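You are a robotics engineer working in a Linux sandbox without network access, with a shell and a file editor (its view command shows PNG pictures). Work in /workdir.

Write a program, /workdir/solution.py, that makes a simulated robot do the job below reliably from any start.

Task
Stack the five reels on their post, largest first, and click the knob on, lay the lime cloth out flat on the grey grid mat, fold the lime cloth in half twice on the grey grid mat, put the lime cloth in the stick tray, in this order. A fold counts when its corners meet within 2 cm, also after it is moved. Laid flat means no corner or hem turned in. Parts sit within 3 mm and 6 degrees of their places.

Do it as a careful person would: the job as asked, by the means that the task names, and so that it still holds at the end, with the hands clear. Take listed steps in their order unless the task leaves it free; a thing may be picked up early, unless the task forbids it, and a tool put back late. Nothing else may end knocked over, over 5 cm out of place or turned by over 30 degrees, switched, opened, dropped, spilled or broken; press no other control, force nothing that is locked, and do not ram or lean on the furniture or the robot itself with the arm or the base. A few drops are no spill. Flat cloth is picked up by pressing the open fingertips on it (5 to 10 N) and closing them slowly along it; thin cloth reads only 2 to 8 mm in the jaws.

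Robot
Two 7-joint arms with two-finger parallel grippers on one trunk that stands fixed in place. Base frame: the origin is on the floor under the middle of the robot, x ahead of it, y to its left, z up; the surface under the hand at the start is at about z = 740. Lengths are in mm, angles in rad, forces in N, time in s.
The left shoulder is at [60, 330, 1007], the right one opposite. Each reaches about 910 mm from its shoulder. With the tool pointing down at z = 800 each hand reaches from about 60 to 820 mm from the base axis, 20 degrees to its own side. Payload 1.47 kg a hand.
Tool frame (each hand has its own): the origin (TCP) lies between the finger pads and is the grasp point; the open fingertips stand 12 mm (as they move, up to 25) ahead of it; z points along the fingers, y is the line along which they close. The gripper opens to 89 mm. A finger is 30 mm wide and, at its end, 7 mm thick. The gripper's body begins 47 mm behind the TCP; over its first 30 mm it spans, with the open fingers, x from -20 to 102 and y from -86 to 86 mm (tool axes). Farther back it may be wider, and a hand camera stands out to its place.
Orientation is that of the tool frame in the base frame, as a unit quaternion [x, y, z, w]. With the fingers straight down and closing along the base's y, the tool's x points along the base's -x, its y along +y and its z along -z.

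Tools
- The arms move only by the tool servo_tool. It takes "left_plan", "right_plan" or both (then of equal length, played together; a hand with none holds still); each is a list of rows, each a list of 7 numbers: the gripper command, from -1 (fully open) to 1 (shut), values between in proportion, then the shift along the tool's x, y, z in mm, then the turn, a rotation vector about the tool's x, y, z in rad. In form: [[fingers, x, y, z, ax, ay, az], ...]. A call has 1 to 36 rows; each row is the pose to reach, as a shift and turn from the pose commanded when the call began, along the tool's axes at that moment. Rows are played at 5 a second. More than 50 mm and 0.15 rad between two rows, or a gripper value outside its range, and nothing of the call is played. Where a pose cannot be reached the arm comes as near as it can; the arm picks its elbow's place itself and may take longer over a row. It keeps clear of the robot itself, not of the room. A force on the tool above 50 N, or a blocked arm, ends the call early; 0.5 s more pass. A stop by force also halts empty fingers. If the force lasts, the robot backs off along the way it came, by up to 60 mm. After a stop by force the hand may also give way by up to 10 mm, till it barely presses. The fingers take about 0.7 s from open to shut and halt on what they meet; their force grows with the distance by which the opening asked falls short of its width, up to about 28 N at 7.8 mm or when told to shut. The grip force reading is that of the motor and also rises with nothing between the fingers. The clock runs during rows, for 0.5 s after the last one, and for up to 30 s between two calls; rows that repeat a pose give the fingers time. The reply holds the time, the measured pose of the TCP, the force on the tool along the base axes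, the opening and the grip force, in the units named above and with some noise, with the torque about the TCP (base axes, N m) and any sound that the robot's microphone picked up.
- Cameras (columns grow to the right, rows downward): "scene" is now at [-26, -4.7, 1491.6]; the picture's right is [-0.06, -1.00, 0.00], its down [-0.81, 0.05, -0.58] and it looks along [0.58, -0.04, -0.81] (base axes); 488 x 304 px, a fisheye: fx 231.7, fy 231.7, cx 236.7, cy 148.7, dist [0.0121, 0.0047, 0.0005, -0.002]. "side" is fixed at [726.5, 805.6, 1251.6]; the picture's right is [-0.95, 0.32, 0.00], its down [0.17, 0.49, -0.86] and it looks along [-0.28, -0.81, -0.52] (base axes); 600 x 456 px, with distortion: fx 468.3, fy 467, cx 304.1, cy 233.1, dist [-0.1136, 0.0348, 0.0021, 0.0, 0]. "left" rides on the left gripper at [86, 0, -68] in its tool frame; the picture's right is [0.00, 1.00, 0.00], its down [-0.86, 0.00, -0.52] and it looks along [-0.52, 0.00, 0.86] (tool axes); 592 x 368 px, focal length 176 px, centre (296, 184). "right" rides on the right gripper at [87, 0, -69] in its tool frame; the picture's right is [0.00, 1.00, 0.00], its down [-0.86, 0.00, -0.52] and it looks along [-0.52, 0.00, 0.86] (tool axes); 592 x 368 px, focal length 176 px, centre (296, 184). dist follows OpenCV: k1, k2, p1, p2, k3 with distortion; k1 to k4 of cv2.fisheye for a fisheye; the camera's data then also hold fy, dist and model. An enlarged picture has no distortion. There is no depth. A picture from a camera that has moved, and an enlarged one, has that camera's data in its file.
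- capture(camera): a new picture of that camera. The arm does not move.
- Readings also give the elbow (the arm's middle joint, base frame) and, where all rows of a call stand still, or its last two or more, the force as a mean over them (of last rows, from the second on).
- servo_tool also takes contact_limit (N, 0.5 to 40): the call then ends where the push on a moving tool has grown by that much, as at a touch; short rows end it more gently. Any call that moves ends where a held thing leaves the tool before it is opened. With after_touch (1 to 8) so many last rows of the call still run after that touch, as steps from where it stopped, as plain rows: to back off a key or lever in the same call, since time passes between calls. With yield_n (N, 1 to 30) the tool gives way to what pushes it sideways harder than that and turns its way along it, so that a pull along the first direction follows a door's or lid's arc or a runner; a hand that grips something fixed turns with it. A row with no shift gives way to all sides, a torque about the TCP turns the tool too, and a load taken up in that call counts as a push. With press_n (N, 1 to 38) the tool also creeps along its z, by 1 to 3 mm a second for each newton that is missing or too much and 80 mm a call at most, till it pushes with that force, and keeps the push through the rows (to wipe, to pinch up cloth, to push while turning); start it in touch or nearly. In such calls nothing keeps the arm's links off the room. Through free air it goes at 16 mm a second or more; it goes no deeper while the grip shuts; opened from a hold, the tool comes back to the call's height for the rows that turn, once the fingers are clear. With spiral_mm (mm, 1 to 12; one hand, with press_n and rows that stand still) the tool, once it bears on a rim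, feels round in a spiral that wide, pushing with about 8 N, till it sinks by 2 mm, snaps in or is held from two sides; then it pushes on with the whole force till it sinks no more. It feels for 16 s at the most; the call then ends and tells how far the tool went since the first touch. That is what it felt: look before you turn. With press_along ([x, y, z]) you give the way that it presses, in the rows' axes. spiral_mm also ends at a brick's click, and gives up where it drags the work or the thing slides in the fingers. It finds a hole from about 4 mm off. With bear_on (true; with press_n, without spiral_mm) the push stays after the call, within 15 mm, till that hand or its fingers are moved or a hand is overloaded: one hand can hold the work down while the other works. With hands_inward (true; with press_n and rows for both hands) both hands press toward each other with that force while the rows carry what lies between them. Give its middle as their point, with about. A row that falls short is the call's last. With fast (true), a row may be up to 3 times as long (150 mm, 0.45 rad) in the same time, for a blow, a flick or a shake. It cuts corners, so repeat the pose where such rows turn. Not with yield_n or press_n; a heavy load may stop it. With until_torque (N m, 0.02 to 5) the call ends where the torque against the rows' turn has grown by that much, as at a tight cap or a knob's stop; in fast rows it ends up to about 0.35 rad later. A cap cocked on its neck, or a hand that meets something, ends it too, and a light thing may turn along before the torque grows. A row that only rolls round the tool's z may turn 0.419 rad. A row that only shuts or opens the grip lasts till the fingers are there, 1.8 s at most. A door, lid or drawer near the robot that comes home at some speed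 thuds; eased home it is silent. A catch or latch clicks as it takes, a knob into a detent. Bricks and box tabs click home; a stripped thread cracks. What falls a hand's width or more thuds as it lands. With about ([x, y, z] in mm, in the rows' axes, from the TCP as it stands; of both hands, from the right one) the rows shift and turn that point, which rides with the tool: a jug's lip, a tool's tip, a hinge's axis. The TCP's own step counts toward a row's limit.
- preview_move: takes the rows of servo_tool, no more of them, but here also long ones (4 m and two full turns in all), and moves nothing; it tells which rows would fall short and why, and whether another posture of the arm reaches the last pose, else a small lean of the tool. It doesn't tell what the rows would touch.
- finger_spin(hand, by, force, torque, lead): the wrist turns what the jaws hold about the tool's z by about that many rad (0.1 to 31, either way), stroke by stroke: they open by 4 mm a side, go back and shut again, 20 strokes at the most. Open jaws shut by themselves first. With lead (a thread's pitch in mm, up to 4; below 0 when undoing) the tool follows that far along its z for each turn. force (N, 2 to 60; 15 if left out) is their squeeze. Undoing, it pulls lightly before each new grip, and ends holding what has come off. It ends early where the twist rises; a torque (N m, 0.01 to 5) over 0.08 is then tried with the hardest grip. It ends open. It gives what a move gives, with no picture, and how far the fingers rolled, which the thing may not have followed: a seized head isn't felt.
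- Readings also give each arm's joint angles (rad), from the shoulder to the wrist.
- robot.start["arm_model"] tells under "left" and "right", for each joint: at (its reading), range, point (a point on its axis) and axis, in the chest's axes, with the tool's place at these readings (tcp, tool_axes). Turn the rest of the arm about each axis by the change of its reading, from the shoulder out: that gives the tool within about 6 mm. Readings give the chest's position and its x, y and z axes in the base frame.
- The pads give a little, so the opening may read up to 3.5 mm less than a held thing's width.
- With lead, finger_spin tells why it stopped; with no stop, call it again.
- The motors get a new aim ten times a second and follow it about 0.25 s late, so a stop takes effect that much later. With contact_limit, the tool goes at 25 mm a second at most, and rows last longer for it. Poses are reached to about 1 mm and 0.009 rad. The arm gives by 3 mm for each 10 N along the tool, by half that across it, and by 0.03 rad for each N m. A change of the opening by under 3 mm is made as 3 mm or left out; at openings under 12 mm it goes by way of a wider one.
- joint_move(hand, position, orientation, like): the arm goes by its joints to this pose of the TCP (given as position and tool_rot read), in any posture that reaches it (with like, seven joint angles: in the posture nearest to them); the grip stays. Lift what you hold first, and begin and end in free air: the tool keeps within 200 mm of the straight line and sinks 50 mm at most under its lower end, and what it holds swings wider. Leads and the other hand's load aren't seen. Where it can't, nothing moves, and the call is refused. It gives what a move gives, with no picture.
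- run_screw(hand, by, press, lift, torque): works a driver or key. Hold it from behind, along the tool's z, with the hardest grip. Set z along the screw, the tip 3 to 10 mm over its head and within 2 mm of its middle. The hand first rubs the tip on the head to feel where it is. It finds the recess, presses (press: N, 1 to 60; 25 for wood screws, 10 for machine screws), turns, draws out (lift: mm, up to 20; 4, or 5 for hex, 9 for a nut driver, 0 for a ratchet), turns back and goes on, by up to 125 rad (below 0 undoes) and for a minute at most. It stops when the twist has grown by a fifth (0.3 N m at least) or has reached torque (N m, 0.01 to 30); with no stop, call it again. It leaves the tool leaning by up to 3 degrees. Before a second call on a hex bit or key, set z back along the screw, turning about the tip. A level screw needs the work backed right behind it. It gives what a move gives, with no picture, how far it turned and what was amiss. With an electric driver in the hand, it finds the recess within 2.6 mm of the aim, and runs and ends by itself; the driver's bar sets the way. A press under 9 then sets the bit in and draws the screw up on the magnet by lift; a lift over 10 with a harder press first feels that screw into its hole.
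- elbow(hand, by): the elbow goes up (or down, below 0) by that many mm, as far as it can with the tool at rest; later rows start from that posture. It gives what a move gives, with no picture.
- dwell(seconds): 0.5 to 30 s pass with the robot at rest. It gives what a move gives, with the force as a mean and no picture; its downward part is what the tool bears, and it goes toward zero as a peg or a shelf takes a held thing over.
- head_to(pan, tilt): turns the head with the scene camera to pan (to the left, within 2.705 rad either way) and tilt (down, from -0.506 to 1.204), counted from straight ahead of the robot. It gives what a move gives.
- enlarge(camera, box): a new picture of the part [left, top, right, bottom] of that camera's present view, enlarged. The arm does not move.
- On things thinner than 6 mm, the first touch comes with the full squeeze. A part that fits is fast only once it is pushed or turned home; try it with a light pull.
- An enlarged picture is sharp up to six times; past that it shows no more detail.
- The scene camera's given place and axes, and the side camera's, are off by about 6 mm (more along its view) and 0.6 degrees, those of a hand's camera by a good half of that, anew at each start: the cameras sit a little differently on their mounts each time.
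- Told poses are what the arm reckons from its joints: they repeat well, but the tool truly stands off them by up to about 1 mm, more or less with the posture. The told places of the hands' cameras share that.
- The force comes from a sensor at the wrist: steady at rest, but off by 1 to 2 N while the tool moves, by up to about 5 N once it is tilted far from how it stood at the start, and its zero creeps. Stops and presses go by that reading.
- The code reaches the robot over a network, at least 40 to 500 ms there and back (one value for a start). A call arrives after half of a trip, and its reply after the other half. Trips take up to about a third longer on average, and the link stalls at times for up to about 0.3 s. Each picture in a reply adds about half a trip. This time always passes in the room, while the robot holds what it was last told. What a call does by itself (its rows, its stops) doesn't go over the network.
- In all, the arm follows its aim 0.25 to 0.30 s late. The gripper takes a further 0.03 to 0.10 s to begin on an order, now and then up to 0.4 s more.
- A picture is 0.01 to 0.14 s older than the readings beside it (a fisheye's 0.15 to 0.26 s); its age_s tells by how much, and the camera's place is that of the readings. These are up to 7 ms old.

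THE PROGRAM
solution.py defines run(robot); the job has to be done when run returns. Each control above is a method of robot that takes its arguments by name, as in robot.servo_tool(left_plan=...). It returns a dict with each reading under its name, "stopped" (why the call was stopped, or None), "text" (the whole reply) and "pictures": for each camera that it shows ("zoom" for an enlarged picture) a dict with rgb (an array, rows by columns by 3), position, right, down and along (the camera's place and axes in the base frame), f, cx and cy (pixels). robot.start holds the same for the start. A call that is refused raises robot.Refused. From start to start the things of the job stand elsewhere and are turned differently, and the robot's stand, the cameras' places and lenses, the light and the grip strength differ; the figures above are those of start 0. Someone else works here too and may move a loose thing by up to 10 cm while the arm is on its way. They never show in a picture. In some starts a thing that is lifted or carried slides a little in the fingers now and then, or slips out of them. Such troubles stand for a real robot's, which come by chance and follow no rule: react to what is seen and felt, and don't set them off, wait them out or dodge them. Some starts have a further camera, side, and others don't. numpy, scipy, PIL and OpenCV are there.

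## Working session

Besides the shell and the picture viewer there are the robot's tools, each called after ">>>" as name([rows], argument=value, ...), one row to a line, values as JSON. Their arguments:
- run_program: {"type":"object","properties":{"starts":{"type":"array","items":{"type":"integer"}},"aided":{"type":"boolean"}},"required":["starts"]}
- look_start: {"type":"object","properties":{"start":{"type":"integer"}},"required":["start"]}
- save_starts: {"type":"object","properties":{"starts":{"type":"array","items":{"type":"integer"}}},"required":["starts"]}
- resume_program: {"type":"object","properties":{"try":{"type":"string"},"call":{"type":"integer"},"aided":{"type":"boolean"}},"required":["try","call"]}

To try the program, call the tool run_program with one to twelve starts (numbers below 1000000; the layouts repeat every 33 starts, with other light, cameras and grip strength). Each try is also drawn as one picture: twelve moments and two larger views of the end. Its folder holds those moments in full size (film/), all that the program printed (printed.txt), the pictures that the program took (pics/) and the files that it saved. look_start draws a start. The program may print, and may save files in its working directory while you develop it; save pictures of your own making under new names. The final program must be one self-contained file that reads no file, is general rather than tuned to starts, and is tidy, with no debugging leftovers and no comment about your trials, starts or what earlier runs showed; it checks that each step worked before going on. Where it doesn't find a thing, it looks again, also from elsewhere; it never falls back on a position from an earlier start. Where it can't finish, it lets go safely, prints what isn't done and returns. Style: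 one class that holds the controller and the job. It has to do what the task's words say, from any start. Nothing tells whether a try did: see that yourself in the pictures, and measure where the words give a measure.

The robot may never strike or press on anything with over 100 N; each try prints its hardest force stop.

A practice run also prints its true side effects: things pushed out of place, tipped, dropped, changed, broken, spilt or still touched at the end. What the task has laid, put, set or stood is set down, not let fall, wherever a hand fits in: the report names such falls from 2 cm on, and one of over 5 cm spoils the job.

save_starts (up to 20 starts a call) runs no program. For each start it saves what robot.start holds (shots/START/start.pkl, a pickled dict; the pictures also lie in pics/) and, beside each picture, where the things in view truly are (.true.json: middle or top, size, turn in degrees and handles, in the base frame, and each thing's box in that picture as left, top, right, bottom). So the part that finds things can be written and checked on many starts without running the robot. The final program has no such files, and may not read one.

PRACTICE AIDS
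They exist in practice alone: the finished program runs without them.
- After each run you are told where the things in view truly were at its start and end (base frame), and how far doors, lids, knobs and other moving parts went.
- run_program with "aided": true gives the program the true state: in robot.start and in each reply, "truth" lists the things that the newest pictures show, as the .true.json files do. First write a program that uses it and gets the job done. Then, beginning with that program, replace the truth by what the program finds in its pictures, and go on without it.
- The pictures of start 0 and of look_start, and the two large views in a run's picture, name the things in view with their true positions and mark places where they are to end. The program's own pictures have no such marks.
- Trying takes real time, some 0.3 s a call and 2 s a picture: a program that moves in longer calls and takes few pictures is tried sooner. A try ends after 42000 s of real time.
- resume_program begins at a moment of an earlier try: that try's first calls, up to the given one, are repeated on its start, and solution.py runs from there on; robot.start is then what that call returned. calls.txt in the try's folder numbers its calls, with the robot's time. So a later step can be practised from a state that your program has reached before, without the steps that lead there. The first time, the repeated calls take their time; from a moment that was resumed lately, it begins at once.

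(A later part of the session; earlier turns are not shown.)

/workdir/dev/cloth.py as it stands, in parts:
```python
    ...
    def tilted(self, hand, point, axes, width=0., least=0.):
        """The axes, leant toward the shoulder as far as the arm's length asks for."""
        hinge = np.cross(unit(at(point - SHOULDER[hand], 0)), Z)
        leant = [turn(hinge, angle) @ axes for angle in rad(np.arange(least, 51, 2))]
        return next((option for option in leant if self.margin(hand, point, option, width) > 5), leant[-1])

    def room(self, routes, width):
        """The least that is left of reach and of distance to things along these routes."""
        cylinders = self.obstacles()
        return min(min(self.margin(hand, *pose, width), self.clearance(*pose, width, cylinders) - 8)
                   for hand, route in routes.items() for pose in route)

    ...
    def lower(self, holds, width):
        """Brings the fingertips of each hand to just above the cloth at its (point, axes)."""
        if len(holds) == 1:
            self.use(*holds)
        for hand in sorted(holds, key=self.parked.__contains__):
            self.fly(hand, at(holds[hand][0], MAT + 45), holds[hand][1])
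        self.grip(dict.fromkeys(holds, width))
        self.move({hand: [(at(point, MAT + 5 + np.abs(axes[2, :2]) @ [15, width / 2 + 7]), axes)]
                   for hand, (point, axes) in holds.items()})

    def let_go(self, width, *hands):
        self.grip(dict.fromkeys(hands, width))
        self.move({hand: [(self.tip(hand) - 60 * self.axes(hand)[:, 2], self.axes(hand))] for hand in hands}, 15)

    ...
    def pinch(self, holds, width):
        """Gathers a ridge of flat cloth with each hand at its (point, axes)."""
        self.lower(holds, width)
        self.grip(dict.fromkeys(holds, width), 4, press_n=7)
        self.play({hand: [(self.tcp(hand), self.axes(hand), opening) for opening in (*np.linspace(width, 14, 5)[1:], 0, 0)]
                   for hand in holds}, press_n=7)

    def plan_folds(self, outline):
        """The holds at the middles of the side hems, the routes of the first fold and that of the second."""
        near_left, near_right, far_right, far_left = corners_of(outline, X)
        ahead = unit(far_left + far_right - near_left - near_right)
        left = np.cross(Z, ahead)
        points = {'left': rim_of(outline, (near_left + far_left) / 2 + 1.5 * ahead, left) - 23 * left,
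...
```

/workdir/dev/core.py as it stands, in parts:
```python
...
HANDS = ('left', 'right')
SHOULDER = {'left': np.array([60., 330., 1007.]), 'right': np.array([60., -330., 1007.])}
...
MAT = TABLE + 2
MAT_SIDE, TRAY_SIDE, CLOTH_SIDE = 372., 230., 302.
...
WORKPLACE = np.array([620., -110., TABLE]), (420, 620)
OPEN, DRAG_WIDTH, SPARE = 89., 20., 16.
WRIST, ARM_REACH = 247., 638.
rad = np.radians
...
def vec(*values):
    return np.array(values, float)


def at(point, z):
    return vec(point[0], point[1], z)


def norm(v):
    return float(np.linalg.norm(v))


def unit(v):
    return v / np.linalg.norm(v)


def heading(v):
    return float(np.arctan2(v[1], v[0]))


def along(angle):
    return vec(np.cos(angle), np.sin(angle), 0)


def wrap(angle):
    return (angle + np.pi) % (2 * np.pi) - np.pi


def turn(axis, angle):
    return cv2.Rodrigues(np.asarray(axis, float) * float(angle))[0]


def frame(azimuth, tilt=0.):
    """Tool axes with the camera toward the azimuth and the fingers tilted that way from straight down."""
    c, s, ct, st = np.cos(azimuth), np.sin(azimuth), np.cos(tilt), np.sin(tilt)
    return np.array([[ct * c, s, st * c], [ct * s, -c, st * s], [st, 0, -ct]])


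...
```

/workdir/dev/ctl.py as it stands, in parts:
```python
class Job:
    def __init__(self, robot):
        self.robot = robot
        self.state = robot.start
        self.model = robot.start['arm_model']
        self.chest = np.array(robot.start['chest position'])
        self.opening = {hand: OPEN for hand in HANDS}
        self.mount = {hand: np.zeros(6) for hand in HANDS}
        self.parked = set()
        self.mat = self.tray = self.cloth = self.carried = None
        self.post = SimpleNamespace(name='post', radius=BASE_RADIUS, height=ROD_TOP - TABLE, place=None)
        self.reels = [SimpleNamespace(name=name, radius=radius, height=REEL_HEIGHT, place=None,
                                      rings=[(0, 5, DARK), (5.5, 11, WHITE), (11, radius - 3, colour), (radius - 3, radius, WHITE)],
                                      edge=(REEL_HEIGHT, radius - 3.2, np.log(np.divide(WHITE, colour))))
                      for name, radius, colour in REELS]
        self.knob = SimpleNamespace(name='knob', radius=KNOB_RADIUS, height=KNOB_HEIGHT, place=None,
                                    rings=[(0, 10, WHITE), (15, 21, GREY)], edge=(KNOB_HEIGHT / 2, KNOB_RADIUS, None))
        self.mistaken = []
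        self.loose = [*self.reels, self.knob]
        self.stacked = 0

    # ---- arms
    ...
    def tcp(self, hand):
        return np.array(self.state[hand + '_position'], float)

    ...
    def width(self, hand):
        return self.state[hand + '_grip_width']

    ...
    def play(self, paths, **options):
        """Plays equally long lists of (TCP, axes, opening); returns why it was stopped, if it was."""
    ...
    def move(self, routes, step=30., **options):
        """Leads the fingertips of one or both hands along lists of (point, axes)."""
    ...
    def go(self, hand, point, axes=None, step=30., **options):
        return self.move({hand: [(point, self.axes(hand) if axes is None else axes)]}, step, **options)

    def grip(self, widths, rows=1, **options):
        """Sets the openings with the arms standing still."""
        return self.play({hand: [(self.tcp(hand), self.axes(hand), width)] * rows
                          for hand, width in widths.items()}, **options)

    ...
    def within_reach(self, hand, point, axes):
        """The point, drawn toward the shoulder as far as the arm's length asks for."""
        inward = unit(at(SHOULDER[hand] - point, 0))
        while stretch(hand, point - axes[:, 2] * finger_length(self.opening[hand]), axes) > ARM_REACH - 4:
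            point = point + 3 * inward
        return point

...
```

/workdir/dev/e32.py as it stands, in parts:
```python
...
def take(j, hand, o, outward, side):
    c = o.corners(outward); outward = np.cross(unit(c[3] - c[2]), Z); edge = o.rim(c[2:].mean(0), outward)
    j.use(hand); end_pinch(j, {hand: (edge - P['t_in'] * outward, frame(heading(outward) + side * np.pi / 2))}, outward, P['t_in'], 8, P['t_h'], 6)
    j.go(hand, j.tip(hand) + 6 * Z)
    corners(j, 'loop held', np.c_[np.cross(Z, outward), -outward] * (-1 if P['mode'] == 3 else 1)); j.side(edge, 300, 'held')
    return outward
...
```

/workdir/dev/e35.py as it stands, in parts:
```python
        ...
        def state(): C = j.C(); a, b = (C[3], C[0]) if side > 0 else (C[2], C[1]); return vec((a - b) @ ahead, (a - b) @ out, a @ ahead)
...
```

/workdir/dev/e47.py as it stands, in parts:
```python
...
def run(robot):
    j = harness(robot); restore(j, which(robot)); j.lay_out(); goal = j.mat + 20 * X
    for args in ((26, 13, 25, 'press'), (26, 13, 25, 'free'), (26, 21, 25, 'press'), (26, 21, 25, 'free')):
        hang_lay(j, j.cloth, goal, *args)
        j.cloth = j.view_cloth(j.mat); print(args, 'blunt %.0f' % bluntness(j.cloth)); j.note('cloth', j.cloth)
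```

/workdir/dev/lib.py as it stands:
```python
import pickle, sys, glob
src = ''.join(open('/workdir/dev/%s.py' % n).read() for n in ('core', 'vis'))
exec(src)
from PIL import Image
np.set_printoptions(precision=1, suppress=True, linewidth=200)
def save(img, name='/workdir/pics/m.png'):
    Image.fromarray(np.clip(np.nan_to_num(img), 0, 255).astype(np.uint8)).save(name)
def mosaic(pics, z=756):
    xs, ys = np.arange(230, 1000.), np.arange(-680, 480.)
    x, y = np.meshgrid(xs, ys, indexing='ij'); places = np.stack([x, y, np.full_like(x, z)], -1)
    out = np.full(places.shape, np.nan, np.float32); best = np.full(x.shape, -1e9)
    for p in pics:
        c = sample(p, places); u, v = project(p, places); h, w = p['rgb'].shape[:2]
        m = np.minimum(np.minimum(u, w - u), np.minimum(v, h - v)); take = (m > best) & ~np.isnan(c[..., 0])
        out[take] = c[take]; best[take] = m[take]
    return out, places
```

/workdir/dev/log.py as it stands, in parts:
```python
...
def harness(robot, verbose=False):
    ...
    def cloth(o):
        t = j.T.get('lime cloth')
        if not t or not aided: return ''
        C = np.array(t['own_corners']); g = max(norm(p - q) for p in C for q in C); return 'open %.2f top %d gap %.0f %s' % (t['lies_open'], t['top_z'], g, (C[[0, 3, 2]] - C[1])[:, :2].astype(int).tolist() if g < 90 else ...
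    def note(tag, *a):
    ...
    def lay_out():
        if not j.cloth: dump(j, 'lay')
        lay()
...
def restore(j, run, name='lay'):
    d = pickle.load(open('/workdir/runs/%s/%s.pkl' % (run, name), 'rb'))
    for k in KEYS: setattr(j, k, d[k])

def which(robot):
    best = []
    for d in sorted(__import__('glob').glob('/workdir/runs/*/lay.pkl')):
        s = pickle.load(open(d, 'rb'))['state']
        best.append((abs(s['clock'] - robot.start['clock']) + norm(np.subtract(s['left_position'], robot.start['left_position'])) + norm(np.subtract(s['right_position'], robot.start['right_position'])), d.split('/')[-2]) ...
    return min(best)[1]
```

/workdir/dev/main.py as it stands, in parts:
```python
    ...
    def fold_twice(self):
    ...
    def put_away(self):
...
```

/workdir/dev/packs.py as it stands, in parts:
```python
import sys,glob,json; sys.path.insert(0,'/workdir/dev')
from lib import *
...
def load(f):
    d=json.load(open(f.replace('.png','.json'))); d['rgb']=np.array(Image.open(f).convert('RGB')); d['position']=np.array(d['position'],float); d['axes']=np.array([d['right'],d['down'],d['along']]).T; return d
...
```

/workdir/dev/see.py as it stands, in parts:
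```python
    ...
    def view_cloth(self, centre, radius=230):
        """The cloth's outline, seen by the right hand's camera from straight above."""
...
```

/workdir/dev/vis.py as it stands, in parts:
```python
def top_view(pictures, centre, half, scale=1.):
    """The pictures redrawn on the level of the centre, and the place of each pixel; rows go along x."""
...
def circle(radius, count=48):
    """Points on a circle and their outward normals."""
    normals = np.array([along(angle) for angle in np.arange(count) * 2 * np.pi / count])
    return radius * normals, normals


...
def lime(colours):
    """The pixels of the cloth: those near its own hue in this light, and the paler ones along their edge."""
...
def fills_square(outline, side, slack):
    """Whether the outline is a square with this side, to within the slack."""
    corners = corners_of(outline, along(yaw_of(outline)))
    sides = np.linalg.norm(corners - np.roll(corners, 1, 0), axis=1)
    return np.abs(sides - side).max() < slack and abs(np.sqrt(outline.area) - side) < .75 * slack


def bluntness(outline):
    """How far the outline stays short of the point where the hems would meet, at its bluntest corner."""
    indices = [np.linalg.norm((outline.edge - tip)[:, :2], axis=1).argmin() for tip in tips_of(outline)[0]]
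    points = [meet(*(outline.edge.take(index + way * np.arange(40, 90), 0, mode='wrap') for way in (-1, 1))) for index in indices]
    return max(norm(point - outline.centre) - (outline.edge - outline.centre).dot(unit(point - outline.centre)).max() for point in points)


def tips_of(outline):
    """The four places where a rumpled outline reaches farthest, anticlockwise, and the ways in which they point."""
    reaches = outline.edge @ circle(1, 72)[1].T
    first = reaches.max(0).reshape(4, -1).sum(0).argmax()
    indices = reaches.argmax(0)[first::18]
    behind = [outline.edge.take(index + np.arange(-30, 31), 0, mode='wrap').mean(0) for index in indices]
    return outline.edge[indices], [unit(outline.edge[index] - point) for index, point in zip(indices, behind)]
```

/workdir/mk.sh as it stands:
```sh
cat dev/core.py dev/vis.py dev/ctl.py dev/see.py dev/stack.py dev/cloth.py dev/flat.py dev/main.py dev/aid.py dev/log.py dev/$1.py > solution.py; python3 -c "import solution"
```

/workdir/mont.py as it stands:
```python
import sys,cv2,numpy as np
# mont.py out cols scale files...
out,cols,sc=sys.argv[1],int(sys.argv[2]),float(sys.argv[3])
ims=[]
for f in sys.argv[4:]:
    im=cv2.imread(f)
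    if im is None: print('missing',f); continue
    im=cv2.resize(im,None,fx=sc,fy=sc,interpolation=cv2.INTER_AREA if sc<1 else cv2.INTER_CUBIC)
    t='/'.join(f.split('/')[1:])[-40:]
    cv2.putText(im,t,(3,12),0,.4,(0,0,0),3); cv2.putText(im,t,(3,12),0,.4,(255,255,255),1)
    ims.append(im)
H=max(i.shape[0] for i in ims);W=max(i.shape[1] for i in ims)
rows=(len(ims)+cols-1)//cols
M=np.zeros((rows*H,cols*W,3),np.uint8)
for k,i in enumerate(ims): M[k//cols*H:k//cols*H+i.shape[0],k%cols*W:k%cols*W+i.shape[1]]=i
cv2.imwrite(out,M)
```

>>> resume_program(try="070_start111", call=182, aided=true)

```text
start 111: the program ran to its end; ended at 545 s after 156 calls; force stops 0; side effects: none; picture: runs/078_start111/film.png
truly, at the start (base frame, mm): ribbon post middle [369.0, 263.0, 794.0], turned -114.0 degrees; purple satin reel middle [910.0, -260.0, 748.0], turned 47.0 degrees; orange satin reel middle [368.0, 34.0, 748.0], turned 105.0 degrees; red satin reel middle [574.0, -345.0, 748.0], turned 5.0 degrees; teal satin reel middle [465.0, 340.0, 748.0], turned 55.0 degrees; pink satin reel middle [588.0, -447.0, 748.0], turned -36.0 degrees; post knob middle [501.0, -344.0, 750.0], turned 179.0 degrees; lime cloth middle [661.0, -49.0, 742.0], its own corners [[448.0, 12.0, 743.0], [596.0, -252.0, 742.0], [862.0, -109.0, 741.0], [716.0, 154.0, 745.0]], 100% lying open; grey grid mat top [635.0, -55.0, 742.0], turned 90.0 degrees; stick tray top [674.0, 273.0, 744.0], turned -92.0 degrees; stick tray middle [674.0, 273.0, 752.0], turned -92.0 degrees
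truly, at the end (base frame, mm): ribbon post middle [370.0, 263.0, 794.0], turned -113.0 degrees; purple satin reel middle [370.0, 263.0, 764.0], turned 109.0 degrees; orange satin reel middle [370.0, 263.0, 780.0], turned 123.0 degrees; red satin reel middle [370.0, 263.0, 796.0], turned 67.0 degrees; teal satin reel middle [370.0, 262.0, 812.0], turned 37.0 degrees; pink satin reel middle [370.0, 262.0, 828.0], turned 39.0 degrees; post knob middle [370.0, 263.0, 847.0], turned -84.0 degrees; lime cloth middle [613.0, -43.0, 743.0], its own corners [[458.0, 83.0, 743.0], [458.0, -173.0, 743.0], [757.0, -192.0, 743.0], [756.0, 109.0, 745.0]], 97% lying open; grey grid mat top [635.0, -55.0, 742.0], turned 90.0 degrees; stick tray top [674.0, 273.0, 744.0], turned -92.0 degrees; red tape gun middle [466.0, 594.0, 769.0], turned 10.0 degrees; brown shipping carton back bottom flap middle [408.0, 820.0, 752.0], turned to 0.0 degrees (shut 90.0, open 0.0)
truly, parts that move: brown shipping carton back bottom flap turns from 90 (shut) to 0 (open) degrees: 0 at the start, 0 to 0 on the way, 0 at the end
lay at call 0
cloth 299 [305 301 302 302] yaw 29 [25  6] open 1.00 top 745 gap 431 
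cloth 298 [303 300 302 301] yaw 0 [-15  19] open 1.00 top 745 gap 431 
flat at call 30
pinched left 0.0 right 2.0
(26, 21, 40) l 0.0/16 r 2.0/26
cloth 295 [298 280 293 302] yaw 1 [-15  11] open 1.00 top 749 gap 421 
pinched left 6.0 right 4.8
(26, 27, 40) l 6.0/5 r 4.8/4
cloth 293 [293 275 290 302] yaw 0 [-16  12] open 1.00 top 751 gap 416 
pinched left 6.0 right 2.0
(50, 13, 40) l 6.0/8 r 2.0/25
cloth 293 [300 291 293 302] yaw 0 [-17  12] open 1.00 top 749 gap 418 
pinched left 6.4 right 7.2
(50, 22, 40) l 6.4/5 r 7.2/8
cloth 293 [296 285 295 301] yaw 0 [-18  11] open 1.00 top 748 gap 419 
(29, 13, 46) l 2.0/25 r 2.0/25
cloth 295 [297 294 297 301] yaw 0 [-19  12] open 1.00 top 748 gap 424 
pinched left 5.6 right 6.8
(26, 13, 40) l 5.6/18 r 6.8/8
cloth 292 [300 267 300 303] yaw 0 [-18   9] open 1.00 top 755 gap 418 
pinched left 5.6 right 2.0
(38, 20, 60) l 5.6/3 r 2.0/25
cloth 289 [289 254 296 302] yaw 1 [-18  10] open 0.97 top 756 gap 410
```

```bash
cd /workdir && ls runs/078_start111/*.png | xargs -n1 basename | tr '\n' ' '; python3 mont.py pics/m.png 4 0.55 $(ls runs/078_start111/v*.png | sed -n '3,6p;11,14p')
```

```text
film.png v01_cloth.png v02_cloth.png v03_pinch.png v04_cloth.png v05_pinch.png v06_cloth.png v07_pinch.png v08_cloth.png v09_pinch.png v10_cloth.png v11_pinch.png v12_cloth.png v13_pinch.png v14_cloth.png v15_pinch.png v16_cloth.png 
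```

View /workdir/pics/m.png

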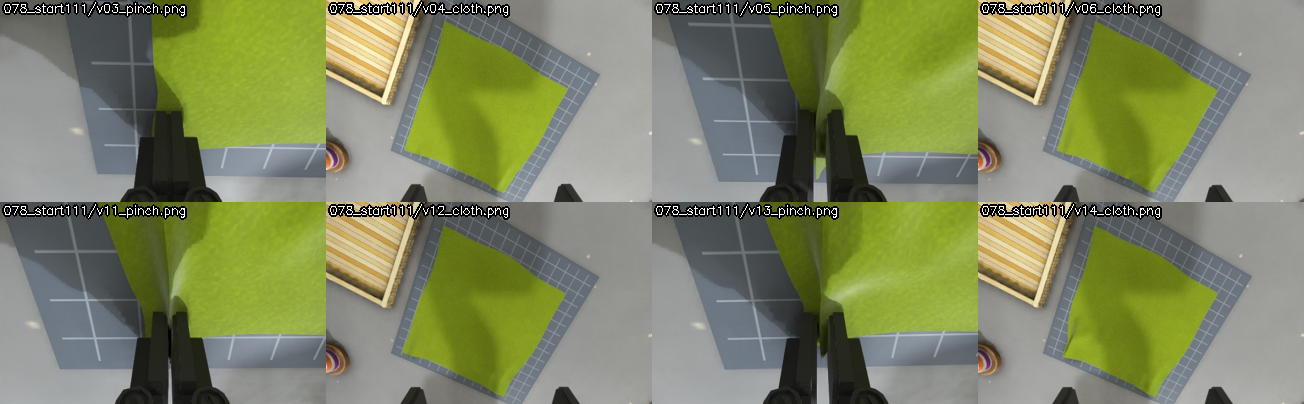

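```bash
cd /workdir && cp dev/flat.py dev/old/flat_v3.py && cat >> dev/flat.py <<'E'

    def trail(self, ends, way, length):
        """Lets the held cloth hang free and lays it down as the hands go along the way to their end points."""
        routes = {hand: [] for hand in ends}
        for (hand, end), (run, height) in product(ends.items(), ((1.03, 1.03), (.98, .96), (.8, .8), (.3, .3), (.1, .1), (0, .03))):
            point = at(end - run * length * way, MAT + height * length)
            axes = self.tilted(hand, point, frame(0, rad(10 + 30 * height)))
            routes[hand].append((self.within_reach(hand, point, axes), axes))
        self.move(routes, 14)
        self.let_go(44, *ends)

    def draw_out(self, outline):
        """Hangs the cloth from one of its tips and lays it out along the mat's diagonal."""
        options = []
        for (tip, way), hand in product(zip(*tips_of(outline)), HANDS):
            point = at(tip - 28 * way, MAT)
            axes = self.tilted(hand, point, frame(wrap(2 * heading(way) - 2 * heading(point - SHOULDER[hand])) / 2
                                                  + heading(point - SHOULDER[hand])), PINCH_WIDTH)
            options.append((min(self.room({hand: [(point, axes)]}, PINCH_WIDTH), 3) * 20 - 200 * axes[2, 2]
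                            + norm(tip - outline.centre), hand, point, axes))
        _, hand, point, axes = max(options, key=lambda option: option[0])
        self.note('say', 'draw out', hand, (point - self.mat).round())
        if self.pinch({hand: (point, axes)}, PINCH_WIDTH):
            side = 1 if hand == 'left' else -1
            self.go(hand, self.within_reach(hand, at(point, MAT + 250), axes))
            self.trail({hand: self.mat + vec(120, side * 160 - 40, 0)}, unit(X + 1.2 * side * Y), 410)

    def plan_shake(self, outline):
        """The holds at two near tips that may well be the ends of a hem, or None."""
        options = []
        for facing in rad([0, 20, -20, 40, -40, 55, -55]):
            tips, ways = extremes_of(outline, [along(facing + side * 3 * np.pi / 4) for side in (1, -1)])
            left, span = unit(tips[0] - tips[1] + 1e-3 * Y), norm(tips[0] - tips[1])
            points = [at(tip - 24 * way - side * 12 * left, MAT) for tip, way, side in zip(tips, ways, (1, -1))]
            holds = {hand: (point, self.tilted(hand, point, frame(heading(left) - np.pi / 2), PINCH_WIDTH))
                     for hand, point in zip(HANDS, points)}
            if span > 240 and left[1] > .55 and self.room({hand: [hold] for hand, hold in holds.items()}, PINCH_WIDTH) > -5:
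                options.append((abs(span - CLOTH_SIDE) + 30 * abs(facing), holds))
        return min(options, key=lambda option: option[0])[1] if options else None

    def shake_out(self, outline, goal):
        """Hangs the cloth taut between both hands and lays it down again.

        Laid away from the robot, the corners that hung free come near; held by those, it is then laid back flat."""
        holds, turned, self.turned = self.plan_shake(outline), self.turned, False
        if holds is None:
            return self.draw_out(outline)
        self.note('say', 'shake', [(p - self.mat)[:2].round().tolist() for p, _ in holds.values()])
        if not self.pinch(holds, PINCH_WIDTH):
            self.turned = turned
            return
        span = norm(self.tip('left') - self.tip('right'))

        def apart(span):
            return {hand: [(at(goal - 130 * X + side * span / 2 * Y, MAT + 330), frame(0, rad(40)))] for hand, side in zip(HANDS, (1, -1))}
        self.move({hand: [(self.tip(hand) + 80 * Z, self.axes(hand))] for hand in HANDS})
        self.move(apart(span - 20), 20)
        self.note('say', self.move(apart(400), 1.5, contact_limit=2.5), self.state['left_ft_force'], self.state['right_ft_force'])
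        span = norm(self.tip('left') - self.tip('right')) - 6
        self.move(apart(span))
        self.note('say', 'span %.0f' % span, self.width('left'), self.width('right'))
        self.turned = not (turned and abs(span - 245) < 20)
        way = X if self.turned else -X
        self.trail({hand: goal + 135 * way + side * span / 2 * Y for hand, side in zip(HANDS, (1, -1))}, way, 290)
E
python3 - <<'E'
s=open('dev/vis.py').read()
a=s.index('def tips_of')
s=s[:a]+'''def extremes_of(outline, directions):
    """The places where an outline reaches farthest in these directions, and the ways in which it points there."""
    indices = (outline.edge @ np.transpose(directions)).argmax(0)
    behind = [outline.edge.take(index + np.arange(-30, 31), 0, mode='wrap').mean(0) for index in indices]
    return outline.edge[indices], [unit(outline.edge[index] - point) for index, point in zip(indices, behind)]


def tips_of(outline):
    """The extremes, anticlockwise, in the four square directions in which an outline reaches farthest."""
    directions = circle(1, 72)[1]
    return extremes_of(outline, directions[(outline.edge @ directions.T).max(0).reshape(4, -1).sum(0).argmax()::18])

'''
open('dev/vis.py','w').write(s)
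s=open('dev/core.py').read()
s=s.replace("OPEN, DRAG_WIDTH, SPARE = 89., 20., 16.","OPEN, PINCH_WIDTH, DRAG_WIDTH, SPARE = 89., 46., 20., 16.")
open('dev/core.py','w').write(s)
s=open('dev/ctl.py').read()
s=s.replace("        self.stacked = 0\n","        self.stacked, self.turned = 0, False\n")
open('dev/ctl.py','w').write(s)
s=open('dev/cloth.py').read()
s=s.replace('''at its (point, axes)."""
        self.lower(holds, width)''','''at its (point, axes); lets go again unless all of them get one."""
        self.lower(holds, width)''').replace('''                   for hand in holds}, press_n=7)
''','''                   for hand in holds}, press_n=7)
        self.grip(dict.fromkeys(holds, 0))
        held = all(self.width(hand) > 1 for hand in holds)
        if not held:
            self.let_go(width, *holds)
        return held
''')
open('dev/cloth.py','w').write(s)
E
cat > dev/e49.py <<'E'

def unfold(j, goal, rounds=9):
    for n in range(rounds):
        j.shake_out(j.cloth, goal); j.cloth = j.view_cloth(j.mat, 260); j.note('cloth', j.cloth)
        if fills_square(j.cloth, CLOTH_SIDE, 14):
            print('blunt %.0f' % bluntness(j.cloth))
            if bluntness(j.cloth) < 7: return print('FLAT after', n + 1)
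def run(robot):
    j = harness(robot); restore(j, which(robot))
    try:
        if j.T['lime cloth']['lies_open'] > .9: j.lay_out(); j.fold_twice(); j.put_away()
        else: j.cloth = j.view_cloth(j.mat)
        unfold(j, j.mat + vec(0, 0, 0))
    except RuntimeError as e: j.note('error'); print(e)
E
sed -i 's/^    j = harness(robot); restore(j, which(robot))$/    j = harness(robot); restore(j, which(robot)); j.C(fresh=True)/' dev/e49.py; sh mk.sh e49
```

```text
(no output)
```

>>> resume_program(try="070_start111", call=182, aided=true)

```text
start 111: the program ran to its end; ended at 850 s after 260 calls; force stops 0; side effects: none; picture: runs/079_start111/film.png
truly, at the start (base frame, mm): ribbon post middle [369.0, 263.0, 794.0], turned -114.0 degrees; purple satin reel middle [910.0, -260.0, 748.0], turned 47.0 degrees; orange satin reel middle [368.0, 34.0, 748.0], turned 105.0 degrees; red satin reel middle [574.0, -345.0, 748.0], turned 5.0 degrees; teal satin reel middle [465.0, 340.0, 748.0], turned 55.0 degrees; pink satin reel middle [588.0, -447.0, 748.0], turned -36.0 degrees; post knob middle [501.0, -344.0, 750.0], turned 179.0 degrees; lime cloth middle [661.0, -49.0, 742.0], its own corners [[448.0, 12.0, 743.0], [596.0, -252.0, 742.0], [862.0, -109.0, 741.0], [716.0, 154.0, 745.0]], 100% lying open; grey grid mat top [635.0, -55.0, 742.0], turned 90.0 degrees; stick tray top [674.0, 273.0, 744.0], turned -92.0 degrees; stick tray middle [674.0, 273.0, 752.0], turned -92.0 degrees
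truly, at the end (base frame, mm): ribbon post middle [370.0, 263.0, 794.0], turned -113.0 degrees; purple satin reel middle [370.0, 263.0, 764.0], turned 109.0 degrees; orange satin reel middle [370.0, 263.0, 780.0], turned 123.0 degrees; red satin reel middle [370.0, 263.0, 796.0], turned 67.0 degrees; teal satin reel middle [370.0, 262.0, 812.0], turned 37.0 degrees; pink satin reel middle [370.0, 262.0, 828.0], turned 39.0 degrees; post knob middle [370.0, 263.0, 847.0], turned -84.0 degrees; lime cloth middle [705.0, -75.0, 745.0], its own corners [[575.0, -227.0, 749.0], [604.0, 34.0, 743.0], [750.0, 58.0, 744.0], [746.0, -194.0, 743.0]], 75% lying open; grey grid mat top [635.0, -55.0, 742.0], turned 90.0 degrees; stick tray top [674.0, 273.0, 744.0], turned -92.0 degrees; red tape gun middle [466.0, 594.0, 769.0], turned 10.0 degrees; brown shipping carton back bottom flap middle [408.0, 820.0, 752.0], turned to 0.0 degrees (shut 90.0, open 0.0)
truly, parts that move: brown shipping carton back bottom flap turns from 90 (shut) to 0 (open) degrees: 0 at the start, 0 to 0 on the way, 0 at the end

cloth 169 [142 283 111 258] yaw 34 [ 40 -82] open 0.36 top 778 gap 276 
shake [[-19.0, 10.0], [82.0, -228.0]]
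stopped in row 20 (left hand): the force on the tool changed by as much as was asked; the commanded pose now lies on the row's line, as far along as the tool got [-0.8, -3.5, -1.3] [0.3, 2.3, 0.9]
span 282 2.0 2.4
cloth 204 [117 235 234 275] yaw -20 [94 15] open 0.50 top 780 gap 339 
shake [[79.0, 142.0], [151.0, -116.0]]
pinched left 3.6 right 7.6
stopped in row 21 (left hand): the force on the tool changed by as much as was asked; the commanded pose now lies on the row's line, as far along as the tool got [-0.9, -3.2, -1.6] [0.5, 2.4, 1.5]
span 289 2.0 3.2
cloth 198 [ 42 373  42 358] yaw -3 [117  -9] open 0.47 top 764 gap 374 
shake [[136.0, 151.0], [27.0, -29.0]]
pinched left 2.4 right 2.8
stopped in row 11 (left hand): the force on the tool changed by as much as was asked; the commanded pose now lies on the row's line, as far along as the tool got [-1.2, -2.6, -1.0] [0.3, 1.8, 0.8]
span 206 2.4 2.0
cloth 254 [236 281 222 273] yaw 0 [ 50 -15] open 0.76 top 769 gap 344 
shake [[-32.0, 84.0], [-46.0, -141.0]]
pinched left 3.6 right 4.8
stopped in row 6 (right hand): the force on the tool changed by as much as was asked; the commanded pose now lies on the row's line, as far along as the tool got [-0.7, -2.2, -1.4] [-0.2, 1.6, 0.8]
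span 204 2.4 2.0
cloth 246 [199 267 204 298] yaw -1 [65 15] open 0.71 top 768 gap 331 
shake [[-28.0, 130.0], [25.0, -96.0]]
pinched left 4.8 right 5.6
stopped in row 6 (left hand): the force on the tool changed by as much as was asked; the commanded pose now lies on the row's line, as far along as the tool got [-1.0, -3.0, -1.9] [0.1, 2.6, 1.1]
span 208 2.0 2.0
cloth 229 [208 298 138 284] yaw 12 [ 71 -19] open 0.62 top 765 gap 347 
shake [[-19.0, 57.0], [34.0, -166.0]]
pinched left 2.4 right 6.0
stopped in row 6 (right hand): the force on the tool changed by as much as was asked; the commanded pose now lies on the row's line, as far along as the tool got [-0.3, -2.9, -1.6] [-0.2, 2.3, 1.1]
span 203 2.4 2.0
cloth 244 [191 266 200 280] yaw 0 [65 20] open 0.69 top 768 gap 331 
shake [[-18.0, 135.0], [-11.0, -62.0]]
pinched left 2.0 right 3.6
stopped in row 10 (left hand): the force on the tool changed by as much as was asked; the commanded pose now lies on the row's line, as far along as the tool got [-0.6, -2.8, -1.9] [-0.4, 2.1, 1.2]
span 189 2.0 1.6
cloth 254 [208 277 215 279] yaw 0 [ 54 -21] open 0.75 top 765 gap 334
```

>>> resume_program(try="063_start47", call=186, aided=true)

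```text
start 47: the program ran to its end; ended at 831 s after 178 calls; force stops 0; side effects: none; picture: runs/080_start47/film.png
truly, at the start (base frame, mm): ribbon post middle [432.0, -61.0, 794.0], turned 46.0 degrees; purple satin reel middle [720.0, -356.0, 748.0], turned 94.0 degrees; orange satin reel middle [491.0, 296.0, 748.0], turned 160.0 degrees; red satin reel middle [445.0, -195.0, 748.0], turned 22.0 degrees; teal satin reel middle [407.0, 168.0, 748.0], turned -23.0 degrees; pink satin reel middle [396.0, -300.0, 748.0], turned -150.0 degrees; post knob middle [638.0, -350.0, 750.0], turned -24.0 degrees; lime cloth middle [672.0, -57.0, 754.0], its own corners [[574.0, 27.0, 743.0], [590.0, -185.0, 743.0], [780.0, -125.0, 743.0], [717.0, 66.0, 743.0]], 45% lying open; grey grid mat top [685.0, -55.0, 742.0], turned 90.0 degrees; stick tray top [715.0, 250.0, 745.0], turned -80.0 degrees; stick tray middle [715.0, 250.0, 753.0], turned -80.0 degrees
truly, at the end (base frame, mm): ribbon post middle [436.0, -58.0, 794.0], turned 46.0 degrees; purple satin reel middle [436.0, -57.0, 764.0], turned 132.0 degrees; orange satin reel middle [437.0, -58.0, 780.0], turned 137.0 degrees; red satin reel middle [436.0, -58.0, 796.0], turned 36.0 degrees; teal satin reel middle [436.0, -58.0, 812.0], turned -46.0 degrees; pink satin reel middle [436.0, -58.0, 828.0], turned -136.0 degrees; post knob middle [436.0, -58.0, 848.0], turned 12.0 degrees; lime cloth middle [587.0, -54.0, 746.0], its own corners [[547.0, -102.0, 743.0], [575.0, 147.0, 746.0], [770.0, -63.0, 753.0], [535.0, -182.0, 743.0]], 76% lying open; grey grid mat top [685.0, -55.0, 742.0], turned 90.0 degrees; stick tray top [742.0, 250.0, 745.0], turned -81.0 degrees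; brown shipping carton right bottom flap middle [462.0, 785.0, 745.0], turned to -0.0 degrees (shut 90.0, open 0.0); brown shipping carton back bottom flap middle [458.0, 820.0, 752.0], turned to 0.0 degrees (shut 90.0, open 0.0)
truly, parts that move: brown shipping carton right bottom flap turns from 90 (shut) to 0 (open) degrees: -0 at the start, -0 to -0 on the way, -0 at the end; brown shipping carton back bottom flap turns from 90 (shut) to 0 (open) degrees: 0 at the start, 0 to 0 on the way, 0 at the end
draw out right [ -77. -105.    0.]
cloth 182 [172 239  22 276] yaw 24 [ 73 -79] open 0.39 top 777 gap 244 
shake [[32.0, 25.0], [133.0, -191.0]]
pinched left 2.0 right 6.0
stopped in row 29 (right hand): the force on the tool changed by as much as was asked; the commanded pose now lies on the row's line, as far along as the tool got [1.4, -1.5, 0.4] [-0.4, 2.6, 0.3]
span 287 2.0 2.4
cloth 213 [ 71 261 207 330] yaw -26 [93  3] open 0.53 top 774 gap 308 
shake [[117.0, 150.0], [-5.0, -38.0]]
pinched left 46.1 right 45.6
cloth 212 [ 50 238 234 320] yaw 3 [95  1] open 0.52 top 774 gap 303 
shake [[118.0, 140.0], [0.0, -28.0]]
pinched left 46.3 right 45.6
cloth 214 [ 54 240 229 330] yaw 1 [99  8] open 0.53 top 774 gap 311 
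shake [[126.0, 152.0], [4.0, -20.0]]
None [0.7, 0.8, 0.4] [-0.5, 0.5, 0.6]
span 394 0.0 2.0
cloth 145 [201 154 103  87] yaw -11 [  51 -217] open 0.26 top 778 gap 172 
draw out right [ -22. -170.    0.]
pinched right 2.8
cloth 172 [173 160 179 180] yaw 1 [  81 -113] open 0.36 top 794 gap 220 
shake [[10.0, -37.0], [127.0, -189.0]]
pinched left 45.2 right 46.1
cloth 188 [275 126 193 101] yaw -43 [ 64 -99] open 0.45 top 785 gap 278 
shake [[-11.0, -15.0], [96.0, -206.0]]
pinched left 2.8 right 4.8
stopped in row 36 (left hand): the force on the tool changed by as much as was asked; the commanded pose now lies on the row's line, as far along as the tool got [1.2, -1.5, -0.1] [-1.2, 2.1, 0.0]
span 292 2.0 2.4
cloth 182 [ 66 299  61 339] yaw 4 [125  11] open 0.40 top 772 gap 320 
shake [[122.0, 113.0], [146.0, -117.0]]
pinched left 2.0 right 2.8
stopped in row 17 (left hand): the force on the tool changed by as much as was asked; the commanded pose now lies on the row's line, as far along as the tool got [1.0, -1.1, -0.1] [-0.7, 1.9, 0.0]
span 243 1.5 2.4
cloth 253 [289 283 149 233] yaw -41 [-84  12] open 0.76 top 771 gap 331
```

```bash
cd /workdir && cat runs/079_start111/printed.txt | head -14 | cut -c1-150; cat > dev/seq.py <<'E'
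import sys; sys.path.insert(0,'/workdir/dev')
from packs import *
def seq(run,mat,skip=0,n=15):
    T=[]
    for f in sorted(glob.glob('/workdir/runs/%s/pics/*_zoom.png'%run),key=lambda f:int(f.split('/')[-1].split('_')[0]))[-n:]:
        col,_=top_view([load(f)],vec(*mat,744),250,.5); im=np.nan_to_num(col[::-1,::-1]); m=lime(im); g=np.median(im[m],0)[1] if m.any() else 150
        im=np.ascontiguousarray(np.clip((im-g*.3)*(200/g/.7),0,255).astype(np.uint8)); cv2.putText(im,f.split('/')[-1][:3],(2,14),0,.5,(255,0,0),2); T.append(im)
    while len(T)%5: T.append(T[0]*0)
    Image.fromarray(np.vstack([np.hstack(T[i:i+5]) for i in range(0,len(T),5)])).save('/workdir/pics/m.png')
seq(sys.argv[1],(float(sys.argv[2])+20,float(sys.argv[3])),n=int(sys.argv[4]))
E
python3 dev/seq.py 079_start111 635 -55 10
```

```text
lay at call 1
cloth 299 [305 301 302 302] yaw 29 [25  6] open 1.00 top 745 gap 431 
cloth 298 [303 299 303 302] yaw 0 [-15  18] open 1.00 top 745 gap 431 
F1 [[81, 185], [77, 180], [85, -118], [85, -121]]
pack 152 [163 145 157 153] yaw 1 [ 11 -49] open 0.27 top 770 gap 11 [[6, -5], [-5, -2], [0, -2]]
stowed 151 [153 149 155 149] yaw -1 [-6 -4] open 0.27 top 765 gap 12 [[6, 2], [-6, 2], [-1, -3]]
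draw out left [ 89. 377.   0.]
pinched left 5.2
cloth 145 [128 165 149 119] yaw 1 [74 55] open 0.25 top 775 gap 105 
draw out right [30.  1.  0.]
pinched right 4.8
cloth 169 [142 283 111 258] yaw 34 [ 40 -82] open 0.36 top 778 gap 276 
shake [[-19.0, 10.0], [82.0, -228.0]]
stopped in row 20 (left hand): the force on the tool changed by as much as was asked; the commanded pose now lies on the row's line, as far along as t
```

View /workdir/pics/m.png

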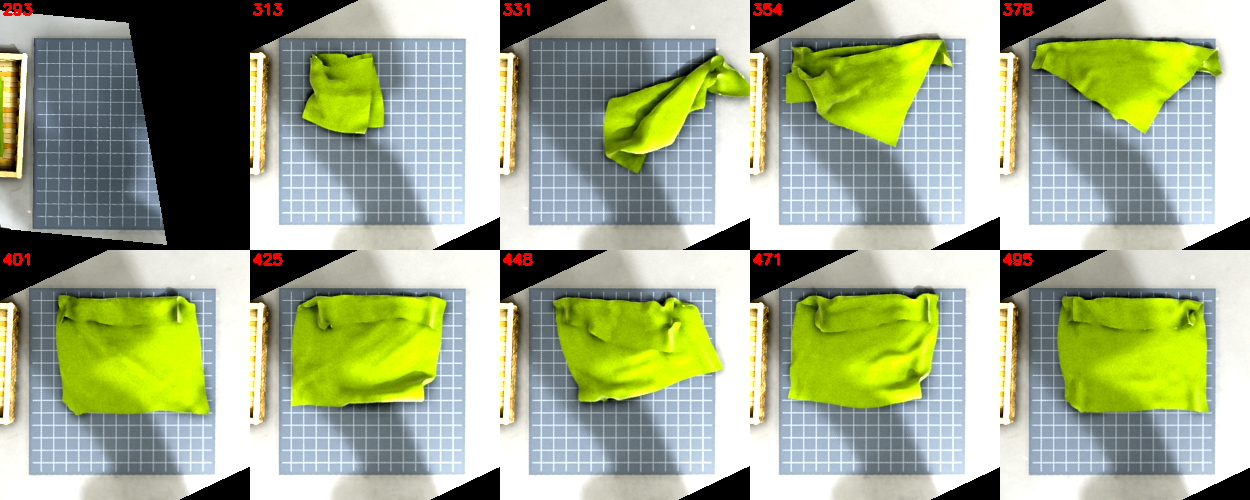

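```bash
cd /workdir && python3 - <<'E'
s=open('dev/flat.py').read()
s=s[:s.index('    def trail')]+'''    def trail(self, ends, way, length):
        """Lets the held cloth hang free, lays it down as the hands go along the way to their (point, axes), and opens the ridges."""
        routes = {hand: [] for hand in ends}
        for (hand, (end, axes)), (share, lean) in product(ends.items(), ((1.04, 25), (.95, 25), (.3, 25), (.1, 20), (0, 0))):
            point = at(end - share * length * way, MAT + max(share * length, 5))
            axes = self.tilted(hand, point, turn(np.cross(way, Z), -rad(lean)) @ axes)
            point[2] += 15 * abs(axes[2, 0])
            routes[hand].append((self.within_reach(hand, point, axes), axes))
        self.move(routes, 12)
        self.play({hand: [(self.tcp(hand) + opening / 2 * way + (opening / 2 * abs(self.axes(hand)[2, 1])) * Z, self.axes(hand), opening)
                          for opening in np.linspace(0, PINCH_WIDTH, 5)[1:]] for hand in ends})
        self.let_go(PINCH_WIDTH, *ends)

    def draw_out(self, outline, goal):
        """Hangs the cloth from one of its tips and lays it out along the mat's diagonal."""
        options = []
        for (tip, way), hand in product(zip(*tips_of(outline)), HANDS):
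            point, outward = at(tip - 28 * way, MAT), heading(tip - SHOULDER[hand])
            axes = self.tilted(hand, point, frame(outward + wrap(2 * (heading(way) - outward)) / 2), PINCH_WIDTH)
            options.append((20 * min(self.room({hand: [(point, axes)]}, PINCH_WIDTH), 3) - 200 * axes[2, 2]
                            + norm(tip - outline.centre) + 10 * way @ (X - Y), hand, point, axes))
        _, hand, point, axes = max(options, key=lambda option: option[0])
        self.note('say', 'draw out', hand, (point - self.mat).round())
        if self.pinch({hand: (point, axes)}, PINCH_WIDTH):
            side = 1 if hand == 'left' else -1
            way = unit(X + 1.2 * side * Y)
            self.go(hand, self.within_reach(hand, at(point, MAT + 250), axes))
            self.trail({hand: (goal + vec(100, side * 160 - 60, 0), frame(heading(way) - side * np.pi / 2))}, way, 400)

    def plan_shake(self, outline):
        """The holds at two near tips that may well be the ends of a hem, or None."""
        options = []
        for facing in rad([0, 20, -20, 40, -40, 55, -55]):
            tips, ways = extremes_of(outline, [along(facing + side * 3 * np.pi / 4) for side in (1, -1)])
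            left, span = unit(tips[0] - tips[1] + 1e-3 * Y), norm(tips[0] - tips[1])
            points = [at(tip - 36 * way, MAT) for tip, way in zip(tips, ways)]
            holds = {hand: (point, self.tilted(hand, point, frame(heading(side * left)), PINCH_WIDTH))
                     for hand, point, side in zip(HANDS, points, (1, -1))}
            if span > 220 and left[1] > .55 and self.room({hand: [hold] for hand, hold in holds.items()}, PINCH_WIDTH) > 0:
                options.append((abs(span - CLOTH_SIDE) + 30 * abs(facing), holds))
        return min(options, key=lambda option: option[0])[1] if options else None

    def shake_out(self, outline, goal):
        """Hangs the cloth taut between both hands and lays it down again.

        Laid away from the robot, the corners that hung free come near; held by those, it is then laid back flat."""
        holds, turned, self.turned = self.plan_shake(outline), self.turned, False
        if holds is None:
            return self.draw_out(outline, goal)
        self.note('say', 'shake', [(p - self.mat)[:2].round().tolist() for p, _ in holds.values()])
        if not self.pinch(holds, PINCH_WIDTH):
            self.turned = turned
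            return

        def apart(span, centre):
            centre = centre - max(span / 2 - 130, 0) * Y
            return {hand: (centre + side * span / 2 * Y, frame(side * np.pi / 2)) for hand, side in zip(HANDS, (1, -1))}

        def draw_apart(span, step, **options):
            self.move({hand: [(point, self.tilted(hand, point, turn(Y, -.4) @ axes))]
                       for hand, (point, axes) in apart(span, goal + vec(-130, 0, 310)).items()}, step, **options)
            return norm(self.tip('left') - self.tip('right'))
        span = norm(self.tip('left') - self.tip('right'))
        self.move({hand: [(self.tip(hand) + 80 * Z, self.axes(hand))] for hand in HANDS})
        draw_apart(span - 15, 20)
        span = draw_apart(390, 2, contact_limit=2.5) - 6
        self.note('say', 'span %.0f' % span, self.width('left'), self.width('right'))
        self.turned = not (turned and abs(span - 250) < 25)
        way, run = (X, 100) if self.turned else (-X, 120)
        self.trail(apart(span, goal + run * way), way, 270)
'''
s=s.replace("            axes = self.tilted(hand, point, turn(np.cross(way, Z), -rad(lean)) @ axes)\n            point[2] += 15 * abs(axes[2, 0])\n            routes[hand].append((self.within_reach(hand, point, axes), axes))","            leant = self.tilted(hand, point, turn(Y, -rad(lean)) @ axes)\n            routes[hand].append((self.within_reach(hand, point + 15 * abs(leant[2, 0]) * Z, leant), leant))")
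open('dev/flat.py','w').write(s)
E
sed -i 's/unfold(j, j.mat + vec(0, 0, 0))/unfold(j, j.mat + vec(5, 0, 0))/' dev/e49.py; sh mk.sh e49; grep -n "enlarge" runs/079_start111/calls.txt | tail -12 | tr '\n' ';'
```

```text
238:238 370.7 s enlarge;242:242 376.9 s enlarge;254:254 400.6 s enlarge;272:272 450.8 s enlarge;288:288 491.6 s enlarge;310:310 541.8 s enlarge;332:332 596.6 s enlarge;354:354 649.4 s enlarge;376:376 697.3 s enlarge;398:398 745.8 s enlarge;420:420 795.2 s enlarge;442:442 849.7 s enlarge;
```

>>> resume_program(try="070_start111", call=182, aided=true)

```text
start 111: the program ran to its end; ended at 921 s after 269 calls; force stops 0; side effects: none; picture: runs/081_start111/film.png
truly, at the start (base frame, mm): ribbon post middle [369.0, 263.0, 794.0], turned -114.0 degrees; purple satin reel middle [910.0, -260.0, 748.0], turned 47.0 degrees; orange satin reel middle [368.0, 34.0, 748.0], turned 105.0 degrees; red satin reel middle [574.0, -345.0, 748.0], turned 5.0 degrees; teal satin reel middle [465.0, 340.0, 748.0], turned 55.0 degrees; pink satin reel middle [588.0, -447.0, 748.0], turned -36.0 degrees; post knob middle [501.0, -344.0, 750.0], turned 179.0 degrees; lime cloth middle [661.0, -49.0, 742.0], its own corners [[448.0, 12.0, 743.0], [596.0, -252.0, 742.0], [862.0, -109.0, 741.0], [716.0, 154.0, 745.0]], 100% lying open; grey grid mat top [635.0, -55.0, 742.0], turned 90.0 degrees; stick tray top [674.0, 273.0, 744.0], turned -92.0 degrees; stick tray middle [674.0, 273.0, 752.0], turned -92.0 degrees
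truly, at the end (base frame, mm): ribbon post middle [370.0, 263.0, 794.0], turned -113.0 degrees; purple satin reel middle [370.0, 263.0, 764.0], turned 109.0 degrees; orange satin reel middle [370.0, 263.0, 780.0], turned 123.0 degrees; red satin reel middle [370.0, 263.0, 796.0], turned 67.0 degrees; teal satin reel middle [370.0, 262.0, 812.0], turned 37.0 degrees; pink satin reel middle [370.0, 262.0, 828.0], turned 39.0 degrees; post knob middle [370.0, 263.0, 847.0], turned -84.0 degrees; lime cloth middle [609.0, -45.0, 745.0], its own corners [[550.0, -197.0, 749.0], [508.0, 58.0, 746.0], [742.0, 108.0, 743.0], [735.0, -184.0, 746.0]], 81% lying open; grey grid mat top [635.0, -55.0, 742.0], turned 90.0 degrees; stick tray top [674.0, 273.0, 744.0], turned -92.0 degrees; red tape gun middle [466.0, 594.0, 769.0], turned 10.0 degrees; brown shipping carton back bottom flap middle [408.0, 820.0, 752.0], turned to 0.0 degrees (shut 90.0, open 0.0)
truly, parts that move: brown shipping carton back bottom flap turns from 90 (shut) to 0 (open) degrees: 0 at the start, 0 to 0 on the way, 0 at the end
lay at call 1
cloth 299 [305 301 302 302] yaw 28 [25  6] open 1.00 top 745 gap 431 
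cloth 298 [303 299 301 302] yaw 0 [-16  18] open 1.00 top 745 gap 431 
F1 [[82, 184], [77, 180], [85, -119], [86, -121]]
pack 153 [165 149 151 153] yaw 0 [ 10 -49] open 0.28 top 769 gap 9 [[0, -7], [-8, -3], [1, -4]]
stowed 151 [149 155 147 144] yaw 2 [-5 -7] open 0.27 top 766 gap 13 [[1, 0], [-10, 1], [2, -3]]
draw out left [ 90. 271.   0.]
pinched left 5.2
cloth 144 [197  78 120 215] yaw -39 [15 68] open 0.26 top 790 gap 208 
draw out left [106. 112.   0.]
pinched left 6.0
cloth 146 [103 121 233 169] yaw 45 [24 91] open 0.26 top 776 gap 248 
draw out left [-19. -11.   0.]
cloth 218 [335 102 341  71] yaw 45 [-8  1] open 0.56 top 782 gap 369 
shake [[46.0, 96.0], [-124.0, -92.0]]
pinched left 4.0 right 4.8
span 294 2.0 2.8
  SHORT servo_tool left hand out of reach, approached as far as the arm can: row 4 (row 4: the arm is stretched; short 
cloth 202 [ 63 284 227 326] yaw 4 [64 17] open 0.49 top 766 gap 382 
shake [[86.0, 169.0], [-17.0, -37.0]]
pinched left 4.4 right 1.6
span 239 2.0 1.6
cloth 285 [257 290 280 288] yaw 4 [-2  7] open 0.94 top 756 gap 416 
shake [[-105.0, 114.0], [-123.0, -120.0]]
pinched left 5.2 right 4.4
span 232 2.4 2.0
cloth 264 [224 294 258 290] yaw -10 [ 7 31] open 0.82 top 765 gap 393 
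shake [[-59.0, 171.0], [-92.0, -75.0]]
pinched left 4.0 right 6.0
span 243 2.0 2.4
cloth 269 [239 270 246 289] yaw -5 [-10 -15] open 0.86 top 760 gap 413 
shake [[-103.0, 115.0], [-104.0, -110.0]]
pinched left 4.8 right 2.4
span 228 2.0 2.4
cloth 237 [198 288 173 279] yaw 8 [ 29 -14] open 0.66 top 761 gap 342 
shake [[-44.0, 80.0], [-24.0, -147.0]]
pinched left 4.8 right 4.4
span 225 2.0 2.0
cloth 265 [244 277 232 294] yaw 4 [-12  14] open 0.81 top 763 gap 360
```

```bash
cd /workdir && python3 dev/seq.py 081_start111 635 -55 10
```

```text
(no output)
```

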